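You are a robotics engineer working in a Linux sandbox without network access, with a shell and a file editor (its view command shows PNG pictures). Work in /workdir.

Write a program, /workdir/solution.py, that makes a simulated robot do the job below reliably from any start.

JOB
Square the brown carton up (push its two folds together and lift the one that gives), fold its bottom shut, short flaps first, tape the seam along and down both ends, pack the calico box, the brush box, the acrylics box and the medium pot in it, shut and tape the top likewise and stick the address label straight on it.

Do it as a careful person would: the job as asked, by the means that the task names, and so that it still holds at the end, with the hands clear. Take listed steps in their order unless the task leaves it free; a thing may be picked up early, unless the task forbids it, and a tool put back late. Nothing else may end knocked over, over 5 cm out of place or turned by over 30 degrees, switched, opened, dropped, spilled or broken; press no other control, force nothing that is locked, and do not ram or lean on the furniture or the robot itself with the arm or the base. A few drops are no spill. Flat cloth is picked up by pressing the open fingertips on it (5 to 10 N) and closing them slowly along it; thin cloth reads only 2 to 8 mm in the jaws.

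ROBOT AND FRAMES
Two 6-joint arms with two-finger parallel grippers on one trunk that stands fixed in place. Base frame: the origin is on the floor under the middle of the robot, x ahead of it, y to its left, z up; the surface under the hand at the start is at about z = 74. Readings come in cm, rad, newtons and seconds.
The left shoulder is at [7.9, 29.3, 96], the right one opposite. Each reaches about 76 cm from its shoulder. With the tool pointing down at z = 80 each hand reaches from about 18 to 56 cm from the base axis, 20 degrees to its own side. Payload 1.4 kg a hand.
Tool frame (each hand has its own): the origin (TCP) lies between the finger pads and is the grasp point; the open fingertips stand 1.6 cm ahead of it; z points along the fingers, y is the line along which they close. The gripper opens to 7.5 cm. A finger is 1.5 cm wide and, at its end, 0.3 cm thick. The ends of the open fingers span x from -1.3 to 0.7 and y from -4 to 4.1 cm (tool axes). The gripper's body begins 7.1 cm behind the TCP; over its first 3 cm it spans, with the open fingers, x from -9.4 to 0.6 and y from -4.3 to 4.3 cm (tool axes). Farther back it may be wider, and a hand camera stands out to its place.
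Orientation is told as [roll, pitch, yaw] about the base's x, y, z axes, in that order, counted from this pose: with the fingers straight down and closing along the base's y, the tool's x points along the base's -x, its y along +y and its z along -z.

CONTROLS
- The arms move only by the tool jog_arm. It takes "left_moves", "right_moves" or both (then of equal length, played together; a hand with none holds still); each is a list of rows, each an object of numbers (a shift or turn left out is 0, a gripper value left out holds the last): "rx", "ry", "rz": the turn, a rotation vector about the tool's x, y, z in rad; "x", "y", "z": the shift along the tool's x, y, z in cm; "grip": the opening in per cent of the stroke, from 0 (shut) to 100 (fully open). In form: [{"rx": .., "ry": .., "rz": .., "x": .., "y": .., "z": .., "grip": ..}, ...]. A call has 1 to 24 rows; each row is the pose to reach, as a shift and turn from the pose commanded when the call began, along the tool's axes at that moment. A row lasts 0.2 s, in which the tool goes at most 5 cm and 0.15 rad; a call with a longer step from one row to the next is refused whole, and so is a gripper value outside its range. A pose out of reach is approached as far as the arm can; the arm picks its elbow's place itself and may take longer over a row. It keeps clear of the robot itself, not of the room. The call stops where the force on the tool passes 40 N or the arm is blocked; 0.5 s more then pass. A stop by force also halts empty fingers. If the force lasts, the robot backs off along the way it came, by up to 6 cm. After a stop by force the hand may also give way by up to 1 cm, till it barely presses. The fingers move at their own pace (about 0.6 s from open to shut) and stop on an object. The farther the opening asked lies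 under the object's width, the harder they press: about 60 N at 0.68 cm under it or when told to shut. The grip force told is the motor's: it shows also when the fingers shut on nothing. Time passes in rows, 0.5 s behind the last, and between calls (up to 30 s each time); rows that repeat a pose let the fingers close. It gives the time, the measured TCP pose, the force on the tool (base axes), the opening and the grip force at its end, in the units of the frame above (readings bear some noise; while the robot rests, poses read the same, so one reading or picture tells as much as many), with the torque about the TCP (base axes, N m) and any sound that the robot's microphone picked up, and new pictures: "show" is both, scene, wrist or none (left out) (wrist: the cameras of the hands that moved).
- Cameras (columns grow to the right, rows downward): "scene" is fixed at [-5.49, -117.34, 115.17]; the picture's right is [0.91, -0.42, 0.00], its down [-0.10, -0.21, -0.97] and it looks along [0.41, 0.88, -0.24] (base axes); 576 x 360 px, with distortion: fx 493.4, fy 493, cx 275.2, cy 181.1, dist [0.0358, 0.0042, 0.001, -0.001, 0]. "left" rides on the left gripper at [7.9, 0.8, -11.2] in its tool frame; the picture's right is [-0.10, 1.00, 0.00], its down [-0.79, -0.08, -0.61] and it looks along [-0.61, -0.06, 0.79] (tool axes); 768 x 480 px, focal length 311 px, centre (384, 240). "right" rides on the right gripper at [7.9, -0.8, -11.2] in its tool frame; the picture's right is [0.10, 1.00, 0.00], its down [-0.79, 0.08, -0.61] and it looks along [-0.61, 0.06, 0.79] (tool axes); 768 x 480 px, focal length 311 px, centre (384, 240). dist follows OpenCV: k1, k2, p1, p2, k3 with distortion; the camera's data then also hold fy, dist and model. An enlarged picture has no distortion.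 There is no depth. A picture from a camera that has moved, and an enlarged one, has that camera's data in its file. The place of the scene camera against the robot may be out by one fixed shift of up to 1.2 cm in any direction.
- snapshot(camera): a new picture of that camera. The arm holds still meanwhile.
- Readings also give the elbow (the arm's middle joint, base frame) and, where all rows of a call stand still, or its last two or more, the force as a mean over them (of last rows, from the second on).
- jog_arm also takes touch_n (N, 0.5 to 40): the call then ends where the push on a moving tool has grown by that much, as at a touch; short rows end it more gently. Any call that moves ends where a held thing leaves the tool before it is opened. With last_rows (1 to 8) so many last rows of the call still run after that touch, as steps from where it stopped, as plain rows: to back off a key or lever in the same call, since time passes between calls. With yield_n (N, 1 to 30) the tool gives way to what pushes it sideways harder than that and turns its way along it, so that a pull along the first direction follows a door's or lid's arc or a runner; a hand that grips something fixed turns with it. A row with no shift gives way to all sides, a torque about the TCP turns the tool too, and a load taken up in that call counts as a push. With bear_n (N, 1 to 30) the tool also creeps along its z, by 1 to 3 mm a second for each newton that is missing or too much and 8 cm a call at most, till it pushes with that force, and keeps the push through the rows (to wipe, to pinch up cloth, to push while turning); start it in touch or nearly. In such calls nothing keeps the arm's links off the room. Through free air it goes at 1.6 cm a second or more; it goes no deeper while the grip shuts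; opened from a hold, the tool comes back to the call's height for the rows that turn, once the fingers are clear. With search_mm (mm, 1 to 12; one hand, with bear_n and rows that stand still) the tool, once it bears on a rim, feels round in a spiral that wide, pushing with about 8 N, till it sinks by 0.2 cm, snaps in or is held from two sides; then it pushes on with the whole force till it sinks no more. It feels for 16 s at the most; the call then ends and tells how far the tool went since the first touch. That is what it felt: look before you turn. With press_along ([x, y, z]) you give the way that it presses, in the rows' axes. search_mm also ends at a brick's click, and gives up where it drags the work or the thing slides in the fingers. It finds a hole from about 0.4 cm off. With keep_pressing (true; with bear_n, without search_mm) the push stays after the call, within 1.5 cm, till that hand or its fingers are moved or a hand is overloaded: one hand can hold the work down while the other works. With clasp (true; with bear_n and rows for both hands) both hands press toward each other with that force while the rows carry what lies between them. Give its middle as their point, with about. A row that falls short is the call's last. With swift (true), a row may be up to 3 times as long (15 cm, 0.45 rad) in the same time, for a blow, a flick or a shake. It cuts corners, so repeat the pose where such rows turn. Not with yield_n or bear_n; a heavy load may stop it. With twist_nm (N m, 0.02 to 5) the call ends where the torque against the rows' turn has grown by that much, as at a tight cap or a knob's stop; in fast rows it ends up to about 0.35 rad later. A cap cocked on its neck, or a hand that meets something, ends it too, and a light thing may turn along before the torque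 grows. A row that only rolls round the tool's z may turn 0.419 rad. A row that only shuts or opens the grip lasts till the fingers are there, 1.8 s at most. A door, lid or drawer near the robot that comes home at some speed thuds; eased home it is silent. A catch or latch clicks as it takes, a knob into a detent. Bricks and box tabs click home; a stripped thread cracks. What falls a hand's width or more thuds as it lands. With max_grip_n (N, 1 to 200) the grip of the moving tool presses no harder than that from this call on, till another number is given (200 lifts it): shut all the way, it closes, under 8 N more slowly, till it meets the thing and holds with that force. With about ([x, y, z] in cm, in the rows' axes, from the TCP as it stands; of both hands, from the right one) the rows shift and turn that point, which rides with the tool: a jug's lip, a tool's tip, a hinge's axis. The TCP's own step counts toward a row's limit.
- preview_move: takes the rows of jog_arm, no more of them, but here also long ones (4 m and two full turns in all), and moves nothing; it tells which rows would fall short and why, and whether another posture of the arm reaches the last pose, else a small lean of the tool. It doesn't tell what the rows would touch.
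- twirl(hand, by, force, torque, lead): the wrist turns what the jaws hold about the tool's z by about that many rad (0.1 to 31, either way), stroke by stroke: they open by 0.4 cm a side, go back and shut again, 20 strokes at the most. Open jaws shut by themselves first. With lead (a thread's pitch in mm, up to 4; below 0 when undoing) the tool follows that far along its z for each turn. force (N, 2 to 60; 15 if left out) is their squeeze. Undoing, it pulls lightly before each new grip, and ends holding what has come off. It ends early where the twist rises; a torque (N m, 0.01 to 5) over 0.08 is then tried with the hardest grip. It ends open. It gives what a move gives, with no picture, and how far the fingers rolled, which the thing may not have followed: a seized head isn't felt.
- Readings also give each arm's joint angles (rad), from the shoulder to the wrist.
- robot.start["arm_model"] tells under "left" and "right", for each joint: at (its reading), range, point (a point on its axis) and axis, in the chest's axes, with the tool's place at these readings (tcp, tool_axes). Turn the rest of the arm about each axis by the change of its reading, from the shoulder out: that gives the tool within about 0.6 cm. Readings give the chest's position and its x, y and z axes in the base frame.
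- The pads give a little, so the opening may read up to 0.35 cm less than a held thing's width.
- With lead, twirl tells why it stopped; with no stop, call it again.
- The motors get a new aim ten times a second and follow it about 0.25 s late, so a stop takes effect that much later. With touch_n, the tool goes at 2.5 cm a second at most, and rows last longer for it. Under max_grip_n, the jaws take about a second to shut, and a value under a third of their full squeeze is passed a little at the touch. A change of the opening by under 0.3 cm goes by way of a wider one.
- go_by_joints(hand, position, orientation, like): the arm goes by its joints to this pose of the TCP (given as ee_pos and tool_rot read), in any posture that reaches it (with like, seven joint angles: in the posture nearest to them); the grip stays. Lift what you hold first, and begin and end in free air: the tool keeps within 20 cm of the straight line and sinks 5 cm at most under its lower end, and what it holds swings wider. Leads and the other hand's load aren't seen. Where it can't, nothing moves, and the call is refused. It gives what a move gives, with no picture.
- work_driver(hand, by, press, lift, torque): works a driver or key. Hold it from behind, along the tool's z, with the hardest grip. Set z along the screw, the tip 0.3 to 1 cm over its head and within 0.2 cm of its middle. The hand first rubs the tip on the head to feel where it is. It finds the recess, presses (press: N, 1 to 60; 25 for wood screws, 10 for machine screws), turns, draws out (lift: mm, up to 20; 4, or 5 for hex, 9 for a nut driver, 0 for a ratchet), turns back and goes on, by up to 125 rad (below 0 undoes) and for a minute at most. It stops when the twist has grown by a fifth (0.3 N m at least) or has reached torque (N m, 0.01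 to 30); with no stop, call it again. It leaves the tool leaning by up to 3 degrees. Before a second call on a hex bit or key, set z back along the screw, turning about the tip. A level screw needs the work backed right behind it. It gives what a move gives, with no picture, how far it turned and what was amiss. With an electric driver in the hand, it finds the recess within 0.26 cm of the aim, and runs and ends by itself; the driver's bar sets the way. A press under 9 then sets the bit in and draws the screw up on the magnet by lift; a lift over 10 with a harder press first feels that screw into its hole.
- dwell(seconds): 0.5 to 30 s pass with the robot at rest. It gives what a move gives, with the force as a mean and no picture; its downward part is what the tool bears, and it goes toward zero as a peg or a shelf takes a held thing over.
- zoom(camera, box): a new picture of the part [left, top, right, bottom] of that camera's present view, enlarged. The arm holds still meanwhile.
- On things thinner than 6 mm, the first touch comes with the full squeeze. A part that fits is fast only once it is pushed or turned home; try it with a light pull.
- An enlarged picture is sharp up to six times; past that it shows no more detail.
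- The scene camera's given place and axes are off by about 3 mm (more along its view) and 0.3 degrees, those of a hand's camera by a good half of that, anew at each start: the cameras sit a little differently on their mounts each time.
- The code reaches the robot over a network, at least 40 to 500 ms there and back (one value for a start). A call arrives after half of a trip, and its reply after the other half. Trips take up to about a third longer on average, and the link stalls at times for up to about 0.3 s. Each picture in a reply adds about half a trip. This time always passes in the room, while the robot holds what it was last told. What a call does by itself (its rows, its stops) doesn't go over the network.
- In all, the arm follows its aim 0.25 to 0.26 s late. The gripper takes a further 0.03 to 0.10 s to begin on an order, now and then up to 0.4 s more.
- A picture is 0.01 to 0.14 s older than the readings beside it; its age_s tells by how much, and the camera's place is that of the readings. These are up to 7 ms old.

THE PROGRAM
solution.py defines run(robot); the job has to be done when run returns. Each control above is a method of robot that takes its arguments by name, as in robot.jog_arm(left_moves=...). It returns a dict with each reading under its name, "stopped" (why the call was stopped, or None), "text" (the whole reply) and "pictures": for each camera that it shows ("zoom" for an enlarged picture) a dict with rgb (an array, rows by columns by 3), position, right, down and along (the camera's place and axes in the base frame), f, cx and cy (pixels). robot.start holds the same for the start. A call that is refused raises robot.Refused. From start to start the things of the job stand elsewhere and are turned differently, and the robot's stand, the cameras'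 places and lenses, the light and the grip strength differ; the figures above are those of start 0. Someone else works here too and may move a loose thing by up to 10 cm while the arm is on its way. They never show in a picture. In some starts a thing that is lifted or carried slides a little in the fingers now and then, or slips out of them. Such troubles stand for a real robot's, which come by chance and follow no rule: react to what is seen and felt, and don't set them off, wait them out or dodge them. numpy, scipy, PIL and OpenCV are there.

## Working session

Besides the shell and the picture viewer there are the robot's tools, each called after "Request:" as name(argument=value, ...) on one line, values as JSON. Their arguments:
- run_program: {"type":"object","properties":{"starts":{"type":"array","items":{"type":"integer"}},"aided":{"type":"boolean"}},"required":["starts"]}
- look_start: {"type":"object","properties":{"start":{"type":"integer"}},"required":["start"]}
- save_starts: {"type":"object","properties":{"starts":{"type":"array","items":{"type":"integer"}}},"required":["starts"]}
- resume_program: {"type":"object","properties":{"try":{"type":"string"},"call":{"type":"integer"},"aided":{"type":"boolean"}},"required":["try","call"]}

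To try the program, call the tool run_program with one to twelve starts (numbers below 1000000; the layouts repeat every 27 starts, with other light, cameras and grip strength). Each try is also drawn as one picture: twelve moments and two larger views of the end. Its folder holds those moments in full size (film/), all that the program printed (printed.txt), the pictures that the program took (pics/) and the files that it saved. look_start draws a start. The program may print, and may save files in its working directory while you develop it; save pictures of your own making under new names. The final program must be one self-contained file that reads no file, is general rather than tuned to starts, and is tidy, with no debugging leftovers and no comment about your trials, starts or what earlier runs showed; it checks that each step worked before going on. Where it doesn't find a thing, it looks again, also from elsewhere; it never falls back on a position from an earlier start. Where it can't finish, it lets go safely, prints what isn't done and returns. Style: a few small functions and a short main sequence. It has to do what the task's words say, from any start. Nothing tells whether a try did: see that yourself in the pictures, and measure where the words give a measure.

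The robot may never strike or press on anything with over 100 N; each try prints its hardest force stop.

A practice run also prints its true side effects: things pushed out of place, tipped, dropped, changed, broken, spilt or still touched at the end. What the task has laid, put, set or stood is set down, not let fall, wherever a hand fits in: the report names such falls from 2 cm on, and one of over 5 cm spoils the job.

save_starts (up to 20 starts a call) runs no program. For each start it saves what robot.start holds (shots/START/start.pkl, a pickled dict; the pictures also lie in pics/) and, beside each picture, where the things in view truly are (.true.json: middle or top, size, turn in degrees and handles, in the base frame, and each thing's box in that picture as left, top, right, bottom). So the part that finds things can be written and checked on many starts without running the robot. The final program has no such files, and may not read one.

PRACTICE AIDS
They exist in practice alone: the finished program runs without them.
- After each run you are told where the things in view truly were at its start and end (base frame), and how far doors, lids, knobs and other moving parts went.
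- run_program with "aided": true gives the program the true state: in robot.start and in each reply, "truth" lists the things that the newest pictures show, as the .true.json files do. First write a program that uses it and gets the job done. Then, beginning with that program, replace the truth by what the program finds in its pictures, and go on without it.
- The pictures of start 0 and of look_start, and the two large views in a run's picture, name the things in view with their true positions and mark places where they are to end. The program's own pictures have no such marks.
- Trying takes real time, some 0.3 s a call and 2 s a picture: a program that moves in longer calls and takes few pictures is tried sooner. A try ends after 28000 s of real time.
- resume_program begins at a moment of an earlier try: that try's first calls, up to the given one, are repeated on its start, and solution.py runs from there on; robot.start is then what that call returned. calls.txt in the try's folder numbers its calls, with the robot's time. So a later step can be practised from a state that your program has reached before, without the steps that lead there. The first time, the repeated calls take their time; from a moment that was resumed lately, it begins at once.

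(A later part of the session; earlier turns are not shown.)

```bash
cd /workdir && cat exp/w1.py && cat src/h_close.py
```

```text
def rel(tag):
    b=G['S']['bench']; a=b.rig.left; tv=true_values(b.carton); K=on_table(*tv[:3])@shift(0,-7.5,b.carton.mouth[2,3]-74)
    T=inv(K)@a.pose; say(f"{tag} tip {_v(apply(T,EDGE+[0,a.width/2,0]))} yaw {np.degrees(np.arcsin(-T[0,1])):.0f} roll {np.degrees(np.arcsin(-T[2,1])):.0f}",'l')
def experiment(rig,S):
    bench=S['bench']; carton=bench.carton
    bench.locate(carton); crease_far_flap(bench); fold_short_flaps(bench)
    def fork(roll, width, press):
        return (carton.mouth @ shift(-11.2, -3.2, roll / 80) @ turn('x', -roll) @ edge_at([0, -width / 2, 0], 0, 14, 3.8)), -press * UP
    rig.move([fork(10,7,4), fork(20,7.5,7), fork(35,7.5,7)], speed=6, grips=dict(left=7.5), hold=2); rel('fork')
    for r,w0,w,p in ((45,7.1,5.5,8),(55,5.1,3.5,8),(66,3.1,1.8,6),(77,1.4,0,3)):
        rig.move(fork(r,w,p), speed=3, grips=dict(left=[w0,w]), max_grip_n=25, hold=0); rel(f'roll {rig.left.width}')
    rig.grip(25,left=0); rel('pinch')
    rig.move([(carton.mouth @ astride(RIGHT, angle, -7.5, 3.5, 0, 14), FREE) for angle in range(70, 39, -5)], speed=8); rel('back')
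    rig.grip(left=4.5); rel('open')
    rig.move([at_flap_end(carton, RIGHT, 38,-14)], speed=8); rel('off')
    rig.move(right=lift_off(rig.right, 7), speed=10); say('free')


# ---------------------------------------------------------------- folding and taping

def on_flap(side, angle, up, along=0.0, out=0.35):
    """A point by a flap, from the middle of the carton's mouth."""
    hinge = shift(7.5) if side % 2 else shift(11, 0, -0.4)
    return apply(turn('z', 90 * side) @ hinge @ turn('y', -angle), [out, along, up])


def edge_at(point, bearing, dip, back=0.0):
    """The fingers' straight edge on a point, so far back from their tips."""
    return hand_at(point, toward(bearing, dip), -UP, EDGE - back * UP)


def astride(side, angle, x, up, bearing, dip):
    """The jaws on both faces of a long flap."""
    sign = 2 - side
    return shift(y=7.5 * sign) @ turn('x', sign * angle) @ edge_at([x, sign * 0.17, up], bearing, dip)


def against(carton, side, angle):
    """The push that folds a flap to an angle; on a long flap it also pins the carton down in the end."""
    force = np.clip((angle - min(carton.flaps[side], 60)) / 5, 0, 4.3) + side % 2 * np.interp(angle, [60, 90], [0, 4.5])
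    return force * toward(carton.values[2] + 90 * side + 180, min(angle, 90))


def right_tips(carton, point, dip=63, camera_side=175):
    """The right fingertips at a point by the carton's mouth, the hand leaning across it."""
    return carton.mouth @ hand_at(point, toward(153 - dip, dip), toward(camera_side, 0), EDGE)


def on_far_flap(carton, angle, dip=63):
    lever = np.interp(angle, [0, 30, 60, 90], [5.8, 6.4, 6.3, 5.3])   # a short one lets the soft wrist slide off
    return right_tips(carton, on_flap(FAR, angle, lever, 3.5, 0.5), dip), against(carton, FAR, angle)


def on_right_flap(carton, angle, out=0.5):
    return right_tips(carton, on_flap(RIGHT, angle, 4.9, 5.5, out), 82, 207), against(carton, RIGHT, angle)


def at_flap_end(carton, side, angle, x=-7.7):
    return carton.mouth @ astride(side, angle, x, 4.8, 0, 19 if side == LEFT else 14)


def crease_far_flap(bench):
    """Bend the far short flap in with the right hand, while two left fingers back the carton and keep it square."""
    rig, carton, rest = bench.rig, bench.carton, bench.carton.flaps[FAR]
    back = carton.mouth @ hand_at([-11.35, 2.5, -1], toward(0, 30), -UP)
    bench.travel(back @ shift(z=-3), on_far_flap(carton, rest - 22)[0], jaws=(7.5, 0))
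    rig.settle(*HANDS, tries=1)
    rig.move(back, on_far_flap(carton, rest)[0], speed=6, hold=0)
    way = [on_far_flap(carton, angle) for angle in np.linspace(rest, 112, 12)[1:]]
    rig.move(rig.left.bracing(way, 0.9), way, speed=5, hold=3); say('far','l','r')
    require(rig.right.lag < 2.5, 'the far flap is not folded')
    rig.move([(back @ shift(z=-3), FREE)] * 2, lift_off(rig.right, 6), hold=0)
    carton.flaps[FAR] = 60


def fold_short_flaps(bench):
    """Fold the near flap with the left jaws astride the right long one, the right hand backing; then the far flap."""
    rig, carton = bench.rig, bench.carton
    way = [(carton.mouth @ shift(*on_flap(NEAR, angle, 4.8, 4, 0.6)) @ turn('x', -carton.flaps[RIGHT] / 2)
            @ edge_at([0, -3.25, 0], angle / 10 - 4, 30), against(carton, NEAR, angle))
           for angle in (-25, *range(-5, 96, 10))]
    bench.travel(way[0][0], right_tips(carton, [13.3, -3, -1.5], 75, 190), jaws=(6.5, 0))
    rig.move(way[1], right_tips(carton, [11.5, -3, -1.5], 75, 190), speed=6); say('back','l','r')
    rig.move(way[2:], rig.right.bracing(way[2:], 0.9), speed=6); say('near','l','r')
    require(rig.left.lag < 2.5, 'the near flap is not folded')
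    bench.visit(rig.right, on_far_flap(carton, 45, 82)[0], 0)
    rig.move(right=[on_far_flap(carton, angle, 82) for angle in (60, 75, 95)], speed=8); say('both','l','r')


def crease_long_flap(bench, side, start):
    """Bend the long flap in the left jaws so far that it stays half shut, and let go of it."""
    rig, carton = bench.rig, bench.carton
    rig.move([(at_flap_end(carton, side, angle), -2.5 * UP) for angle in np.linspace(start, 77, 14)], speed=8, hold=3); say('77','l','r')
    rig.move([(at_flap_end(carton, side, angle), FREE) for angle in range(70, 39, -5)], speed=8)
    rig.grip(left=4.5); say('open','l')
    rig.move([at_flap_end(carton, side, 40, -14), shift(z=6) @ at_flap_end(carton, side, 10, -14)], hold=0); say('off','l')
    carton.flaps[side] = 40


def roll_right_flap(bench):
    """Roll the right long flap over the short ones in the left jaws, take it higher up and crease it."""
    rig, carton = bench.rig, bench.carton

    def roll(angle, up, press, inward=0):
        """Turned inward, the fingertip keeps out of the gap beside the near flap."""
        return carton.mouth @ astride(RIGHT, angle, -6.5, up, inward, 28) @ shift(y=inward / 27), -press * UP
    rig.move([roll(0, 0, 4, 15)] * 2, speed=4, grips=dict(left=[6.5, 1.9]), hold=2); say('shut','l')
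    rig.move([roll(angle, max(angle / 25 - 1.2, 0), 4, min(15, 31 - angle / 2)) for angle in range(8, 63, 6)], speed=7); say('roll','l')
    rig.grip(25, left=0); say(f'pinch {rig.left.width}','l')
    rig.move([roll(45, 1.1, 1), roll(30, 1.3, 0)], speed=8); say('unroll','l')
    rig.grip(left=1)
    rig.move(roll(30, 3.6, 0), speed=5); say('up','l')
    rig.grip(left=3.5)
    rig.move(at_flap_end(carton, RIGHT, 28), speed=8); say('regrip','l')
    rig.grip(25, left=0)
    crease_long_flap(bench, RIGHT, 28)
    rig.move(right=lift_off(rig.right, 7), speed=10); say('free')
    carton.flaps[[FAR, NEAR]] = 86


def half_folded(carton):
    return np.all(carton.flaps[[FAR, NEAR, RIGHT]] > [65, 65, 32])


def held_shut(bench, arm, flaps):
    """Check that a hand's fingertips rest on the right long flap, and that this lies level."""
    bench.carton.flaps[:] = flaps
    bench.locate(bench.carton)
    tip = apply(inv(bench.carton.mouth) @ arm.pose, EDGE); print('   tip',_v(tip))
    require(np.all(np.abs(tip - [0, -3.2, 0.35]) < [10, 3.7, 1]), 'the flaps are not held shut')


def fold_long_flaps(bench):
    """Hold the carton by its left long flap and press the right one shut; then crease the left one."""
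    rig, carton, flaps = bench.rig, bench.carton, bench.carton.flaps
    require(half_folded(carton), 'the right flap does not stay over the short ones')
    pinch_flap(bench, at_flap_end(carton, LEFT, flaps[LEFT]))
    rig.move((at_flap_end(carton, LEFT, flaps[LEFT]), -5 * UP), hold=0)
    bench.visit(rig.right, on_right_flap(carton, flaps[RIGHT], 2.2)[0], 0)
    rig.move(right=[on_right_flap(carton, angle) for angle in np.linspace(flaps[RIGHT], 92, 6)[1:]], speed=6); say('first','l','r')
    crease_long_flap(bench, LEFT, flaps[LEFT])
    held_shut(bench, rig.right, (90, 40, 90, 90))


def bar_long_flaps(bench):
    """Press the left long flap shut with the left fingers laid across both, and take the right hand off."""
    rig, K = bench.rig, bench.carton.mouth

    def bar(angle, press=0, above=0):
        bearing = np.interp(angle, [35, 80], [-50, -72])
        return K @ edge_at(on_flap(LEFT, angle, 7.5) + above * UP, bearing, 8, 2.4), -press * UP
    bench.travel(bar(33, 0, 3)[0], jaws=(1, None))
    rig.move([bar(33, 0, 1), bar(45)] + [bar(a, 5 + 3 * (a > 70)) for a in range(50, 91, 10)], speed=6); say('90','l','r')
    rig.move(right=lift_off(rig.right, 4))
    held_shut(bench, rig.left, 90)


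def swivel_needed(bench, place):
    """By how much the tape gun has to be turned at a place for the right hand to reach its handle."""
    gun = bench.gun
    for by in sorted(range(-72, 73, 8), key=abs):
        if bench.holds(gun, on_table(*gun.swivelled(place, by)), [bench.rig.right], gun.styles()):
            return by + 15 * np.sign(by)
    raise Unfinished('the tape gun is out of reach')


def swivel_gun(bench, by):
    """Turn the tape gun where it lies, with the fingertips at the end of its handle."""
    rig, gun, side = bench.rig, bench.gun, np.sign(by)

    def peg(share, off, z):
        point = apply(on_table(*gun.swivelled(gun.values, share * by)), [-13, side * off - 1.7, z])
        outward = heading(point - rig.right.base)
        return hand_at(point, toward(outward, 48), toward(outward - 90 * side, 0))
    bench.visit(rig.right, peg(0, 4.8, 7), 0)
    rig.move(right=[peg(0, 4.8, 3), *(peg(s, 2, 3) for s in np.linspace(0, 1, 5)), peg(1, 4.8, 3), peg(1, 4.8, 7)], speed=7)
    gun.values = gun.swivelled(gun.values, by)
    bench.locate(gun)


def ready_gun(bench):
    """Lay the tape gun so that the right hand can take it the way that it tapes; gives that grasp."""
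    gun, arm = bench.gun, bench.rig.right
    grasp, kept = gun.grasp(180, 0, 20), [space((-12, 21), (-20, 8), bench.stand)] + bench.others(gun)
    if arm.ik(bench.locate(gun) @ grasp)[1] < -0.03:
        if by := swivel_needed(bench, gun.values):
            swivel_gun(bench, by)
        places = bench.places(gun, (58, -50, 48), range(-12, 25, 6), kept)
        require(carry(bench, gun, (place for place in places if reaches(arm, on_table(*place) @ grasp))),
                'the tape gun cannot be laid ready')
    return grasp


def take_gun(bench):
    """Take the tape gun for taping, and see how it sits in the hand."""
    gun, arm = bench.gun, bench.rig.right
    for _ in range(3):
        grasp = ready_gun(bench)
        with contextlib.suppress(Unfinished):
            take(bench, gun, arm, grasp)
            gun.find([bench.rig.look('right')], 2)
            return arm.hold(gun, inv(gun.pose) @ arm.pose)
    raise Unfinished('the tape gun cannot be taken')


def put_gun_back(bench):
    gun, place = bench.gun, bench.gun_place
    if np.any(np.greater(gap(bench.locate(gun), on_table(*place)), (2.5, 12))):
        by = swivel_needed(bench, place)
        carry(bench, gun, bench.places(gun, gun.swivelled(place, by), (0, -8, 8), bench.others(gun), 0.5))
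        if by:
            swivel_gun(bench, wrap(place[2] - gun.values[2]))
    require(np.all(np.less(gap(gun.pose, on_table(*place)), (4, 22))), 'the tape gun is not back in its place')


class Roller:
    """Leads the roller of the held tape gun: x runs along the seam, z is the height over it."""

    def __init__(self, bench):
        self.rig, self.arm, self.grasp = bench.rig, bench.rig.right, bench.rig.right.grasp
        self.K = bench.carton.mouth @ shift(z=0.35)
        self.arm.tip = apply(inv(self.grasp), Gun.ROLLER)

    @property
    def place(self):
        return apply(inv(self.K) @ self.arm.pose, self.arm.tip)[::2]

    def stage(self, x, z, tilt, push_x=0.0, push_z=0.0):
        away = np.interp(x, [-12.3, -10.5], [8, 0])   # from the left elbow
        T = self.K @ shift(x, 0, z) @ turn('x', 90 + away) @ turn('z', tilt - 90) @ shift(*-Gun.ROLLER)
        return T @ self.grasp, self.K[:3, :3] @ [push_x, 0, push_z]

    def roll(self, *steps, braced=False, speed=3, hold=0):
        """Take the roller through steps; a bracing left hand pushes back."""
        way = [self.stage(*step) for step in steps]
        self.rig.move(self.rig.left.bracing(way) if braced else None, way, speed=speed, hold=hold); say(_v(steps[-1]),'r')
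        return self.place

    def roll_to(self, x, z, tilt, push_x=0.0, push_z=0.0, **options):
        """Bring the roller to a place, making up for the soft arm's lag."""
        aim, pressed = np.array([x, z], float), np.abs([push_x, push_z]) > 1
        for _ in range(4):
            lag = (x, z) - self.roll((*aim, tilt, push_x, push_z), hold=1, **options)
            require(np.abs(lag * pressed).max() < 2, 'the tape gun ran off the carton')
            if np.abs(lag * ~pressed).max() < 0.5:
                break
            aim += 0.6 * lag * ~pressed
        return self.place

    def up_far_end(self):
        self.roll((17, -5, 10), (14.5, -5, 8), speed=10)
        self.roll((12.6, -5, 5))
        wall = self.roll_to(12.7, -5, 5, -5, braced=True)[0]
        self.roll_to(wall, -0.8, 5, -5, braced=True)
        self.roll((wall, -0.8, 5), (wall, 2.4, 2), braced=True)
        self.K = self.K @ shift(wall - 12.65)

    def along_seam(self):
        self.roll_to(9.6, 2.3, 0)
        x, top = self.roll((9.7, 1, 0), hold=2)
        top = self.roll((x, top, 0, -0.3, -7), hold=2)[1]
        top = self.roll_to(5.7, top, 10, -0.5, -7)[1]
        self.rig.move(lift_off(self.rig.left, 4) + [self.K @ edge_at([0, 9, 3], -68, 33)])
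        for x, tilt in ((-2, 25), (-7.5, 38), (-9.6, 42)):
            top = self.roll_to(x, top, tilt, -0.8, -7.5, speed=4)[1]
        return top

    def down_near_end(self, top):
        brace = self.K @ edge_at([1, 4.5, 0], -62, 37)
        self.roll((*self.place, 42), (-11.5, top + 0.3, 45), (-13.5, top - 0.8, 47))
        self.rig.move([shift(z=2) @ brace, brace, (brace, -11.5 * UP)], speed=8); say('brace','l')
        self.roll_to(-13.5, -1.4, 47)
        wall = self.roll((-12.3, -1.4, 47), hold=2)[0]
        wall = self.roll_to(wall, -1.4, 47, 6, braced=True)[0]
        self.roll_to(wall, -5.6, 47, 6, braced=True); shot('down',self.K[:3,3],18)
        self.roll((wall, -5.3, 47, 2), (wall - 0.4, -5.3, 28, 2), (wall - 2.4, -5, 28), braced=True, speed=4)


def run_tape(bench):
    """Roll the tape up the far end, along the seam and down the near end, and cut it there."""
    rig, arm, roller = bench.rig, bench.rig.right, Roller(bench)
    rig.move(right=lift_off(arm, 6), speed=10)
    clear = arm.posture(shift(z=15) @ arm.fk(arm.goal)) * [1, 1, 1, 1, 1, 0] - [0.2, 0, 0, 0, 0, 0]
    rig.swing(right=clear, hold=0)
    rig.swing(right=roller.stage(24, 4, 10)[0], hold=0)
    with contextlib.suppress(Unfinished):
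        roller.up_far_end()
        roller.down_near_end(roller.along_seam())
    x, z = roller.place
    rig.move(lift_off(rig.left, 5), [(arm.pose, FREE), roller.stage(1.08 * x, 6, 20 - 0.7 * x)], speed=10)
    bench.travel(PARK['left'])
    roller.roll((16, 6, 25), (24, 4, 10), speed=18)
    rig.swing(right=clear, hold=0)
    rig.swing(right=shift(z=6) @ bench.gun.pose @ roller.grasp, over=19.5, hold=0)
    require(arm.load, 'the tape gun slipped out of the fingers')


def shows_tape(view, K, x, z):
    """Whether the card on both sides of the seam has another colour than the card beside it."""
    pixels = view.project(apply(K, lattice([x], (-1, 1, -4.2, 4.2), [z + 0.35])))
    colours = tint(np.array([cv2.getRectSubPix(view.rgb, (3, 3), pixel).mean((0, 1)) for pixel in pixels]))
    G.setdefault('con',[]).append(np.linalg.norm(colours[:2, :2] - colours[2:, :2], axis=1).min())
    return np.linalg.norm(colours[:2, :2] - colours[2:, :2], axis=1).min() > 0.07


def taped(bench):
    """Look at the seam and at both ends; tells whether all marks on them are under tape."""
    rig, carton = bench.rig, bench.carton
    bench.locate(carton)
    K = carton.mouth
    marks = [shows_tape(bench.view, K, x, 0) for x in np.linspace(-9.8, 9.8, 12)]
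    for arm, x, bearing, distance in ((rig.right, 17, 115, 28), (rig.left, -11, -8, 35)):
        view = bench.look_at(arm, apply(K, [x, 0, -3]), distance, 40, carton.values[2] + bearing); view.info = 'carton', carton.values.copy(), carton.stance, True; keep('end',view)
        marks += [shows_tape(view, K, 11.35 * arm.side, z) for z in (-1.7, -3.2, -4.7)]
    print('tape',_v(np.array(G.pop('con'))*100,0))
    return all(marks) or G.get('dry')


def close_carton(bench, stance):
    """Stand the carton with an open end up, fold that shut and tape it."""
    stand_carton(bench, stance)
    ready_gun(bench); checkpoint(f'stand{stance}')
    if bench.carton.flaps[FAR] < 50:
        crease_far_flap(bench)
    if not half_folded(bench.carton):
        fold_short_flaps(bench)
        roll_right_flap(bench)
        bench.locate(bench.carton, bench.carton.forms()[2:3])
        stand_carton(bench, stance)
    fold_long_flaps(bench)
    bar_long_flaps(bench); checkpoint(f'fold{stance}')
    take_gun(bench)
    run_tape(bench)
    put_down(bench, bench.rig.right, bench.gun.values)
    require(taped(bench), 'the tape does not cover the seam and both ends')
```

Request:
resume_program(try="093_start31", call=98, aided=true)

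```text
start 31: the program ran to its end; ended at 308 s after 22 calls; force stops 0; side effects: none; picture: runs/099_start31/film.png
truly, at the start (base frame, cm): brown carton middle [51.8, -21.8, 74.2], turned -84.0 degrees; calico box middle [42.9, -4.7, 75.8], turned 13.0 degrees; brown carton inside top [47.6, -22.2, 81.8], turned -84.0 degrees; brush box middle [41.3, 4.4, 75.0], turned 34.0 degrees; acrylics box middle [39.2, 19.9, 75.7], turned 48.0 degrees; medium pot middle [54.2, 11.6, 75.9], turned -47.0 degrees; address label middle [61.1, 2.8, 81.5], turned -57.0 degrees; used flat brush middle [25.1, 47.0, 84.6], turned -45.0 degrees; used round brush middle [24.1, 46.7, 84.1], turned -45.0 degrees; used filbert brush middle [25.2, 48.2, 83.6], turned -45.0 degrees; brown brush pot middle [23.3, 48.8, 80.2], turned -45.0 degrees; brown carton left bottom flap middle [43.2, -19.2, 74.8], turned to 0.0 degrees (shut 90.0, open 0.0); brown carton front bottom flap middle [43.2, -22.7, 74.2], turned to 0.0 degrees (shut 90.0, open 0.0); brown carton left wall middle [51.4, -18.3, 74.8], turned to 2.0 degrees (shut 90.0, open 0.0); brown carton back bottom flap middle [44.9, -37.6, 75.1], turned to 0.0 degrees (shut 90.0, open 0.0); brown carton right bottom flap middle [45.7, -41.1, 74.4], turned to -0.0 degrees (shut 90.0, open 0.0)
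truly, at the end (base frame, cm): brown carton middle [41.1, -19.9, 86.4], turned -46.0 degrees; calico box middle [29.4, 14.1, 75.8], turned 89.0 degrees; brown carton inside top [46.6, -14.6, 90.6], turned -46.0 degrees; brush box middle [41.3, 4.4, 75.0], turned 34.0 degrees; acrylics box middle [39.2, 19.9, 75.7], turned 48.0 degrees; medium pot middle [54.2, 11.6, 75.9], turned -47.0 degrees; address label middle [61.1, 2.8, 81.5], turned -57.0 degrees; brown carton right bottom flap middle [51.8, -19.9, 91.2], turned to 83.9 degrees (shut 90.0, open 0.0); brown carton back bottom flap middle [52.2, -9.3, 95.0], turned to 0.0 degrees (shut 90.0, open 0.0); brown carton front bottom flap middle [42.5, -18.6, 94.5], turned to 30.2 degrees (shut 90.0, open 0.0); brown carton right wall middle [54.4, -22.7, 86.4], turned to 89.6 degrees (shut 90.0, open 0.0); brown carton back wall middle [52.2, -9.3, 86.4], turned to 90.4 degrees (shut 90.0, open 0.0); brown carton right top flap middle [54.4, -22.7, 78.2], turned to 0.0 degrees (shut 90.0, open 0.0); brown carton back top flap middle [52.2, -9.3, 77.8], turned to 0.1 degrees (shut 90.0, open 0.0); brown carton front top flap middle [41.0, -20.0, 77.8], turned to -1.3 degrees (shut 90.0, open 0.0); label feeder middle [64.3, 4.8, 77.7], turned -57.0 degrees
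truly, parts that move: brown carton left bottom flap turns from 90 (shut) to 0 (open) degrees: 0 at the start, 0 to 95.3 on the way, 85.1 at the end; brown carton front bottom flap turns from 90 (shut) to 0 (open) degrees: 0 at the start, 0 to 61.1 on the way, 30.2 at the end; brown carton left wall turns from 90 (shut) to 0 (open) degrees: 2 at the start, 2 to 92.5 on the way, 89.6 at the end; brown carton back bottom flap turns from 90 (shut) to 0 (open) degrees: 0 at the start, 0 to 0 on the way, 0 at the end; brown carton right bottom flap turns from 90 (shut) to 0 (open) degrees: -0 at the start, -0 to 120 on the way, 83.9 at the end; brown carton right wall turns from 90 (shut) to 0 (open) degrees: 92.2 at the start, 87.1 to 92.5 on the way, 89.6 at the end; brown carton right top flap turns from 90 (shut) to 0 (open) degrees: 0 at the start, 0 to 0 on the way, 0 at the end; brown carton front top flap turns from 90 (shut) to 0 (open) degrees: 0.1 at the start, -1.3 to 0.4 on the way, -1.3 at the end
```

```bash
cd /workdir && ./lg | tail -18
```

```text
## runs/099_start31
[100] fc  s0.94 45.1,-15.1,-41.9,92.3 3,1,2,1 err -.4,-.4,.8,.1 92 F -0 0 1 -0
[104] far l d0,.3,-.2 F-1,0,1 r d.3,0,-.5 F-0,-0,-3 | C.1,.4 y-1 W91 F 120 0 1 -0
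[107] back l d-.3,-.1,-.1 F0,0,-1 r d-.1,-.2,-.5 F0,0,2 | C.1,.8 y-1 W87 F 63 0 1 -0
[108] near l d-.1,.3,.0 F1,-0,-5 r d.3,-.1,-.6 F-0,-0,2 | C.4,.9 y-1 W89 F 63 0 94 -0
[110] both l d-.1,.4,-.1 F1,-0,-5 r d-.7,-.4,-.6 F1,0,-2 | C.4,.9 y-1 W89 F 96 0 95 -0
[111] fork tip -7.6,3.4,0 yaw 1 roll 33 l d-.1,.6,.2 F7,-2,-9 | C.1,.8 y-2 W88 F 97 0 94 -0
[112] roll 5.52 tip -7.8,2.2,.0 yaw -1 roll 42 l d-.4,-.5,.0 F2,-0,-8 | C.1,.9 y-2 W87 F 97 0 92 14
   [113] !! stopped in row 5 (left hand): blocked (hand on something outside)
[113] roll 3.5 tip -7.3,1.1,1.0 yaw -1 roll 55 l d-.2,-.6,.9 F7,-2,-2 | C.1,1.4 y-4 W89 F 97 0 86 27
[114] roll 1.64 tip -7.4,.3,.5 yaw 1 roll 64 l d-.4,-.8,.0 F-1,1,-5 | C.1,1.7 y-5 W91 F 98 0 86 48
[115] roll 0.47 tip -7.7,.6,.9 yaw -1 roll 68 l d-.2,.0,.5 F-4,1,-1 | C.5,2.2 y-5 t91  W92 F 115 0 87 61
[116] pinch tip -7.7,.6,.9 yaw -1 roll 68 l d-.2,.0,.5 F-4,1,-1 | C.5,2.2 y-5 t91  
[117] back tip -7.3,.5,2.2 yaw 4 roll 38 l d.2,.1,-.5 F-7,2,3 | C.5,1.3 y-4 t92  W89 F 103 0 87 36
[118] open tip -8.0,2.2,.3 yaw 5 roll 38 l d.0,.3,-1.1 F-6,1,3 | C.8,1.4 y-4 W90 F 99 0 85 31
[119] off tip -14.7,2.3,1.6 yaw 5 roll 37 l d-.1,.1,-.9 F-4,1,3 | C.8,1.4 y-4 
[120] free | C.8,1.4 y-4 W90 F 84 0 85 30
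end 120 calls 308 s real 40 cpu 2
```

```bash
cd /workdir && cat src/a_core.py
```

```text
import contextlib
import itertools
import re

import cv2
import numpy as np
from scipy import sparse
from scipy.optimize import least_squares
from scipy.sparse.csgraph import connected_components
from scipy.spatial.transform import Rotation

HANDS = ('left', 'right')
TABLE = 74.0

# ---------------------------------------------------------------- geometry


def turn(axis, degrees):
    """The pose that turns about x, y or z."""
    i, j = {'x': (1, 2), 'y': (2, 0), 'z': (0, 1)}[axis]
    c, s = np.cos(np.radians(degrees)), np.sin(np.radians(degrees))
    T = np.eye(4)
    T[i, i], T[i, j], T[j, i], T[j, j] = c, -s, s, c
    return T


def shift(x=0.0, y=0.0, z=0.0):
    T = np.eye(4)
    T[:3, 3] = x, y, z
    return T


def pose(position, R):
    T = shift(*position)
    T[:3, :3] = R
    return T


def inv(T):
    return pose(-T[:3, :3].T @ T[:3, 3], T[:3, :3].T)


def apply(T, points):
    return np.asarray(points, float) @ T[:3, :3].T + T[:3, 3]


def unit(v):
    return np.asarray(v, float) / np.linalg.norm(v, axis=-1, keepdims=True)


def rotvec(R):
    return Rotation.from_matrix(R[:3, :3]).as_rotvec()


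def matrix(vector):
    return cv2.Rodrigues(np.asarray(vector, float))[0]


def blend(A, B, s):
    return pose(A[:3, 3] * (1 - s) + B[:3, 3] * s, matrix(s * rotvec(B @ inv(A))) @ A[:3, :3])


def gap(A, B):
    """Distance (cm) and angle (degrees) between two poses."""
    cosine = (np.trace(A[:3, :3].T @ B[:3, :3]) - 1) / 2
    return np.linalg.norm(A[:3, 3] - B[:3, 3]), np.degrees(np.arccos(np.clip(cosine, -1, 1)))


def wrap(degrees, period=360.0):
    return (degrees + period / 2) % period - period / 2


def heading(v):
    return np.degrees(np.arctan2(v[1], v[0]))


def toward(bearing, dip):
    return (turn('z', bearing) @ turn('y', dip))[:3, 0]


def on_table(x, y, bearing):
    return shift(x, y, TABLE) @ turn('z', bearing)


def lattice(*axes):
    return np.stack(np.meshgrid(*axes, indexing='ij'), -1).reshape(-1, len(axes)).astype(float)


# ---------------------------------------------------------------- the arms

LIMITS = np.array([[-2.583, 3.019], [-1.536, 2.059], [0.56, 3.054],
                   [-1.536, 1.536], [0.035, 3.107], [-2.059, 2.059]])
FRICTION = np.radians([0.35, 1.1, 0.96, 0.83, 0.72, 0.62])  # how far each motor trails its aim
PLAY = np.radians([0.36, 0.1, 0.06, 0.38, 0.36, 0.87])      # how far each link can trail its motor
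LEAD = FRICTION + PLAY * np.tanh(FRICTION / 0.01)
STIFFNESS = np.array([8000, 8000, 8000, 1000, 1000, 1000])  # N cm per rad
TIP = np.array([-0.3, 0.0, 1.6])
EDGE = np.array([0.55, 0.0, 1.6])                           # the end of the fingers' straight edge
DOWN = turn('y', 180)
FREE = np.zeros(3)
UP = np.array([0.0, 0.0, 1.0])
PARK = {'left': [-0.3, -0.5, 1.85, 1.2, 1.57, 0], 'right': [-0.45, -0.35, 1.85, 1.2, 1.57, 0]}


def hull(width):
    """Points on the outside of a hand with its jaws so far open."""
    finger = [[x, width / 2 + y, z] for back, y, z in ((-1, 0.3, 1.6), (-2.9, 0.8, -2), (-6, 1.4, -4.5), (-9.4, 2.1, -7))
              for x in (back, back / 2, 0.6)]
    return np.r_[finger, np.multiply(finger, [1, -1, 1]), lattice((-9.4, -4.4, 0.6), (-4.4, 0, 4.4), (-7.1, -10)),
                 lattice((5, 9.6), (-1.9, 1.9), (-10.4, -12.9)), lattice((-8, -1), (-3.5, 3.5), (-14, -19))]


class Unfinished(Exception):
    """A step of the job has not worked."""


def require(condition, trouble):
    if not condition:
        raise Unfinished(trouble)


class Arm:
    """One arm's kinematics and what is known of its state."""

    def __init__(self, hand, start):
        self.hand, self.side = hand, 1 if hand == 'right' else -1
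        self.base = np.array([6.0, -30.0 * self.side, 96.0])
        self.offset, self.drift = np.zeros(6), np.zeros(3)
        self.hold(None)
        self.read(start)
        self.sent, self.astray = self.motors, False
        self.relax()
        view = start['pictures'][hand]
        axes = Rotation.from_matrix(np.array([view['right'], view['down'], view['along']]).T)
        self.camera = inv(self.fk(self.motors)) @ pose(view['position'], axes.as_matrix())
        self.grey = np.median(view['rgb'][380:450, 250:500], axis=(0, 1))   # the gripper's own colour

    def read(self, reply):
        self.motors = np.delete(reply[self.hand + '_joint angles'], 2)
        self.width = reply[self.hand + '_gripper_width']
        self.force = np.array(reply[self.hand + '_wrist_force'])

    def hold(self, thing, grasp=None):
        self.load, self.grasp, self.tip = thing, grasp, TIP

    def check_load(self):
        thing = self.load
        if thing and np.abs(self.width - thing.size[1:] + 0.1).min() > 0.6:
            self.hold(None)
            thing.lost = True
            raise Unfinished(f'the {thing.name} is not in the fingers')

    def relax(self):
        """Aim at where the arm is."""
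        self.aim, self.goal = self.motors, self.joints
        self.lead, self.bias, self.give = np.zeros((3, 6))
        self.push = np.zeros(3)

    def row(self, aim, width):
        step = inv(self.fk(self.sent)) @ self.fk(aim)
        row = dict(zip(('x', 'y', 'z', 'rx', 'ry', 'rz'), map(float, np.r_[step[:3, 3], rotvec(step)])))
        return row if width is None else dict(row, grip=float(np.clip(width / 0.075, 0, 100)))

    @property
    def joints(self):
        """The true joint angles: the motors', their zero errors and the gears' play."""
        return self.motors + self.offset + PLAY * np.tanh((self.motors - self.sent) / 0.01)

    @property
    def pose(self):
        return self.fk(self.joints)

    @property
    def lag(self):
        return gap(self.pose, self.fk(self.goal))[0]

    def bracing(self, way, share=0.6):
        """Stages in which the hand stays and meets a share of the other hand's sideways push along a way."""
        return [(self.fk(self.goal), self.push * UP - [share, share, 0] * push) for _, push in way]

    def chain(self, q):
        """The tool's pose, and a point on and the direction of each joint's axis."""
        d, s = np.degrees(q), self.side
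        links = [shift(*self.base + self.drift) @ turn('z', s * d[0]), shift(2) @ turn('y', d[1]),
                 shift(z=26.4) @ turn('y', d[2]), shift(-6, 0, 24.5) @ turn('y', d[3]),
                 shift(z=7.4) @ turn('x', s * (d[4] - 90)), turn('z', s * d[5])]
        frames = np.array(list(itertools.accumulate(links, np.matmul)))
        axes = frames[range(6), :3, [2, 1, 1, 1, 0, 2]] * np.array([s, 1, 1, 1, s, s])[:, None]
        return frames[5] @ shift(4.4, 0, 16.63), frames[:, :3, 3], axes

    def fk(self, q):
        return self.chain(q)[0]

    def ik(self, T):
        """Joint angles for a pose, and the room (rad) left to the nearest limit."""
        wrist = apply(T, [-4.4, 0, -16.63]) - self.base - self.drift
        yaw = np.arctan2(wrist[1], wrist[0])
        R = (turn('z', -np.degrees(yaw)) @ T)[:3, :3]
        pitch = np.arctan2(R[0, 2], R[2, 2]) % (2 * np.pi)
        bend = -np.arcsin(np.clip(R[1, 2], -1, 1))
        roll = np.arctan2(R[1, 0], R[1, 1])
        r = np.hypot(*wrist[:2]) - 2 - 7.4 * np.sin(pitch)
        z = wrist[2] - 7.4 * np.cos(pitch)
        upper, fore, crook = 26.4, np.hypot(24.5, 6), np.arctan2(6, 24.5)
        cosine = (r * r + z * z - upper ** 2 - fore ** 2) / (2 * upper * fore)
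        elbow = np.arccos(np.clip(cosine, -1, 1))
        lift = np.arctan2(r, z) - np.arctan2(fore * np.sin(elbow), upper + fore * np.cos(elbow))
        q = np.array([self.side * yaw, lift, elbow + crook, pitch - lift - elbow - crook,
                      np.pi / 2 + self.side * bend, self.side * roll])
        motors = q - self.offset
        room = min(np.min(motors - LIMITS[:, 0]), np.min(LIMITS[:, 1] - motors))
        return q, room - 3 * max(cosine - 1, 0)

    def outline(self, T, width):
        """Points on the outside of the hand, its wrist motor and the forearm at a pose."""
        _, points, axes = self.chain(self.ik(T)[0])
        spine = np.r_[[points[4] - 6.5 * self.side * axes[4]], np.linspace(points[2], points[3], 5)]
        return np.r_[apply(T, hull(width)), np.concatenate(spine[:, None] + lattice(*[(-3, 3)] * 3))]

    def extent(self):
        """Points on the outside of the hand and of its load, in the tool's frame."""
        return np.r_[hull(self.width), apply(inv(self.grasp), self.load.foot())] if self.load else hull(self.width)

    def vantage(self, target, distance, slope=85, bearing=None):
        """The posture in which the camera sees a point from a distance, as near to that slope as it can."""
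        facing = shift(*target) @ turn('z', heading(target - self.base) if bearing is None else bearing)
        sight = self.camera @ turn('x', 15) @ turn('z', -90) @ shift(z=distance)
        options = [(*self.ik(facing @ turn('y', 90 + dip) @ turn('z', roll) @ inv(sight)), abs(dip - slope))
                   for dip in range(20, 95, 5) for roll in (0, 45, -45, 90, -90)]
        return max(options, key=lambda option: 300 * min(option[1], 0.08) - option[2])[0]

    def within_reach(self, T, room=0.05):
        """A pose, turned outward about the tip as far as the reach demands."""
        tip = apply(T, self.tip)
        axis = unit(np.cross(T[:3, 2], tip - self.base))
        leans = [0] if self.ik(T)[1] > room else np.arange(0, 0.9, 0.025)
        options = {lean: pose(tip, matrix(lean * axis)) @ shift(*-tip) @ T for lean in leans}
        return options[max(leans, key=lambda lean: min(self.ik(options[lean])[1], room) - 0.5 * lean)]

    def posture(self, end):
        """The joint angles nearest to a pose, or to other joint angles, within the limits."""
        return np.clip(self.ik(self.within_reach(end))[0] if np.ndim(end) == 2 else end, *LIMITS.T + self.offset)

    def route(self, end, over):
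        """Postures that take the hand and its load up to a height over the table, across and down to an end."""
        def raised(q, share=1.0):
            T, rise = self.fk(q), 0
            for _ in range(2):
                rise += max(TABLE + over - apply(self.fk(self.posture(shift(z=rise) @ T)), extent)[:, 2].min(), 0)
            return self.posture(shift(z=share * rise) @ T) if share * rise > 0 else q
        end, shares, extent = self.posture(end), (0, 0.2, 0.4, 0.7), self.extent()
        return np.array([raised(self.goal, s) for s in shares] + [raised(q) for q in np.linspace(self.goal, end, 7)]
                        + [raised(end, s) for s in shares[::-1]])

    def stages(self, way):
        """The (pose, push) pairs of a way, from the present goal on."""
        stages = [(self.fk(self.goal), self.push)]
        for stage in way if isinstance(way, list) else [way]:
            T, push = stage if isinstance(stage, tuple) else (stage, stages[-1][1])
            stages.append((T, np.array(push, float)))
        return stages

    def aim_for(self, q, push):
        """The motors' aim that takes the joints on to q against their friction."""
        self.push = push
        give = self.strain(q)
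        self.lead = np.clip(self.lead + 4 * (q - self.goal) + give - self.give, -LEAD, LEAD)
        self.goal, self.give = q, give
        aim = q - self.offset + self.lead + self.bias + give
        return np.clip(aim, LIMITS[:, 0] + 0.01, LIMITS[:, 1] - 0.01)

    def strain(self, q):
        """How far the soft joints give under the load and under the push that the tip is to exert."""
        T, points, axes = self.chain(q)
        torques = np.cross(axes, apply(T, self.tip) - points) @ self.push
        if self.load:
            middle = apply(T @ inv(self.grasp), self.load.solids[-1].mean(0))
            torques += np.cross(axes, middle - points)[:, 2] * self.load.weight
        return torques / STIFFNESS

    def felt(self):
        """The push that the tip exerts, told by how far the joints are off their aims."""
        T, points, axes = self.chain(self.joints)
        give = np.cross(axes, apply(T, self.tip) - points) / STIFFNESS[:, None]
        extra = self.sent - self.motors - self.strain(self.joints) - self.lead * FRICTION / LEAD
        return self.push + np.linalg.lstsq(give / FRICTION[:, None], extra / FRICTION, rcond=None)[0]


class Rig:
    """Moves the hands along paths of true poses and takes pictures."""

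    def __init__(self, robot):
        self.robot = robot
        self.arms = {hand: Arm(hand, robot.start) for hand in HANDS}
        self.left, self.right = self.arms['left'], self.arms['right']
        self.reply = robot.start

    def free_arms(self):
        return [arm for arm in self.arms.values() if not (arm.load or arm.push.any())]

    def play(self, aims, grips=None, **options):
        """Run rows of motor aims, with jaw widths spread over them."""
        count = max(map(len, aims.values()))
        rows = [{hand: [aims[hand][i] if hand in aims else arm.aim, None] for hand, arm in self.arms.items()}
                for i in range(count)]
        for hand, widths in (grips or {}).items():
            widths = np.atleast_1d(widths)
            for row, s in zip(rows, np.linspace(0, 1, count)):
                row[hand][1] = np.interp(s, np.linspace(0, 1, len(widths)), widths)
        for hand, arm in self.arms.items():
            arm.aim = rows[-1][hand][0]
        interruptions = 0
        while rows:
            rows = self.subdivide(self.subdivide(rows))
            hands = [hand for hand, arm in self.arms.items() if hand in aims or np.any(arm.sent != arm.aim)]
            stopped = self.send(rows[:24], hands, **options)
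            done = re.search(r'row (\d+)', stopped)
            rows = rows[min(int(done[1]) if done else 24, len(rows)) - ('left the tool' in stopped):]
            interruptions += bool(stopped)
            strained = 'blocked' in stopped and len(self.free_arms()) < 2
            require(interruptions < 8 and (strained or re.search('^$|left the tool|out of reach', stopped)), stopped)

    def send(self, rows, hands, **options):
        """Run rows in one call; tells what cut them short, if anything did."""
        moves = {hand + '_moves': [self.arms[hand].row(*row[hand]) for row in rows] for hand in hands}
        self.reply = self.robot.jog_arm(**moves, **options)
        stopped, short = self.reply['stopped'], re.findall('out of reach.*', self.reply['text'])
        for hand, arm in self.arms.items():
            arm.read(self.reply)
            arm.sent = arm.motors if stopped else rows[-1][hand][0]
            arm.astray = not stopped and (arm.astray or short and hand in hands)
            if arm.astray:
                self.anchor(arm)
        for arm in self.arms.values():
            arm.check_load()
        return stopped or ' '.join(short)

    def anchor(self, arm):
        """Rows that fall short leave the commanded pose unknown: make it the measured one."""
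        arm.sent = arm.motors + arm.give + arm.lead / 2
        position, orientation, like = (self.reply[arm.hand + key] for key in ('_ee_pos', '_tool_rot', '_joint angles'))
        with contextlib.suppress(self.robot.Refused):
            self.robot.go_by_joints(hand=arm.hand, position=position, orientation=orientation, like=like)
            arm.sent, arm.astray = arm.motors, False

    def subdivide(self, rows):
        """Split rows that are longer than the controller allows."""
        short, last = [], {hand: arm.sent for hand, arm in self.arms.items()}
        for row in rows:
            gaps = [gap(arm.fk(last[hand]), arm.fk(row[hand][0])) for hand, arm in self.arms.items()]
            n = int(np.max(np.array(gaps) / [4.6, 7.9])) + 1
            short += [{hand: [q + (last[hand] - q) * i / n, width] for hand, (q, width) in row.items()}
                      for i in reversed(range(n))]
            last = {hand: row[hand][0] for hand in row}
        return short

    def run_joints(self, paths, grips=None, hold=1, **options):
        aims = {hand: [self.arms[hand].aim_for(*step) for step in path] for hand, path in paths.items()}
        self.play({hand: a + a[-1:] * hold for hand, a in aims.items()}, grips, **options)

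    def move(self, left=None, right=None, speed=15.0, **options):
        """Straight moves through a stage or a list of stages; two lists run in step.

        A stage is a pose, or a pose and the push that the tip is to exert there."""
        ways = {hand: self.arms[hand].stages(way) for hand, way in zip(HANDS, (left, right)) if way is not None}
        paths = {hand: [] for hand in ways}
        for k in range(1, max(map(len, ways.values()))):
            legs = {hand: way[k - 1] + way[k] for hand, way in ways.items()}
            sizes = np.array([(*gap(A, B), np.linalg.norm(b - a)) for A, a, B, b in legs.values()])
            n = int(np.max(sizes / [0.2 * speed, min(7.0, 0.8 * speed), 2.1])) + 1
            for (hand, (A, a, B, b)), s in itertools.product(legs.items(), np.arange(1, n + 1) / n):
                paths[hand].append((self.arms[hand].posture(blend(A, B, s)), a + s * (b - a)))
        self.run_joints(paths, **options)

    def swing(self, left=None, right=None, over=0.0, **options):
        """Moves by the joints to poses or joint angles, keeping so high over the table on the way."""
        routes = {hand: self.arms[hand].route(end, over) for hand, end in zip(HANDS, (left, right)) if end is not None}
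        steps = {hand: np.abs(np.diff(route, axis=0)).max(1) for hand, route in routes.items()}
        gone = {hand: np.r_[0, np.cumsum(step + np.minimum(step, 0.04))] for hand, step in steps.items()}
        shares = np.sin(np.linspace(0, np.pi / 2, int(max(g[-1] for g in gone.values()) / 0.22) + 3)[1:]) ** 2
        paths = {hand: np.transpose([np.interp(shares * gone[hand][-1], gone[hand], joint) for joint in route.T])
                 for hand, route in routes.items()}
        for hand in paths:
            self.arms[hand].bias = np.zeros(6)
        self.run_joints({hand: [(q, FREE) for q in path] for hand, path in paths.items()}, **options)

    def settle(self, *hands, within=0.2, tries=3):
        """Correct what friction and load leave between the hands and their goals."""
        for _ in range(tries):
            aims = {}
            for hand in hands:
                arm = self.arms[hand]
                distance, angle = gap(arm.pose, arm.fk(arm.goal))
                if distance > within or angle > 6 * within:
                    miss = arm.goal - arm.joints
                    least = np.where(miss * arm.lead > 0, 0.002, 0.004)
                    miss[(np.abs(miss) < least) | (np.abs(arm.aim[:, None] - LIMITS).min(1) < 0.011)] = 0
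                    arm.lead = np.where(miss * arm.lead < 0.8 * np.abs(miss) * LEAD, 0.8 * np.sign(miss) * LEAD, arm.lead)
                    arm.bias = arm.bias + 0.8 * miss
                    aims[hand] = [arm.aim_for(arm.goal, arm.push)] * 2
            if not aims:
                return
            self.play(aims)

    def grip(self, force=200, **widths):
        self.play({hand: [self.arms[hand].aim] * 2 for hand in widths}, widths, max_grip_n=force)

    def look(self, camera):
        picture = self.robot.snapshot(camera=camera)['pictures'][camera]
        return View(picture, self.arms.get(camera))


def hand_at(point, along, camera_side, own=TIP):
    """The tool pose with its own point at a point, the fingers along one way and the camera on another side."""
    z = unit(along)
    y = unit(np.cross(z, camera_side))
    return pose(point, np.c_[np.cross(y, z), y, z]) @ shift(*-np.asarray(own))
```

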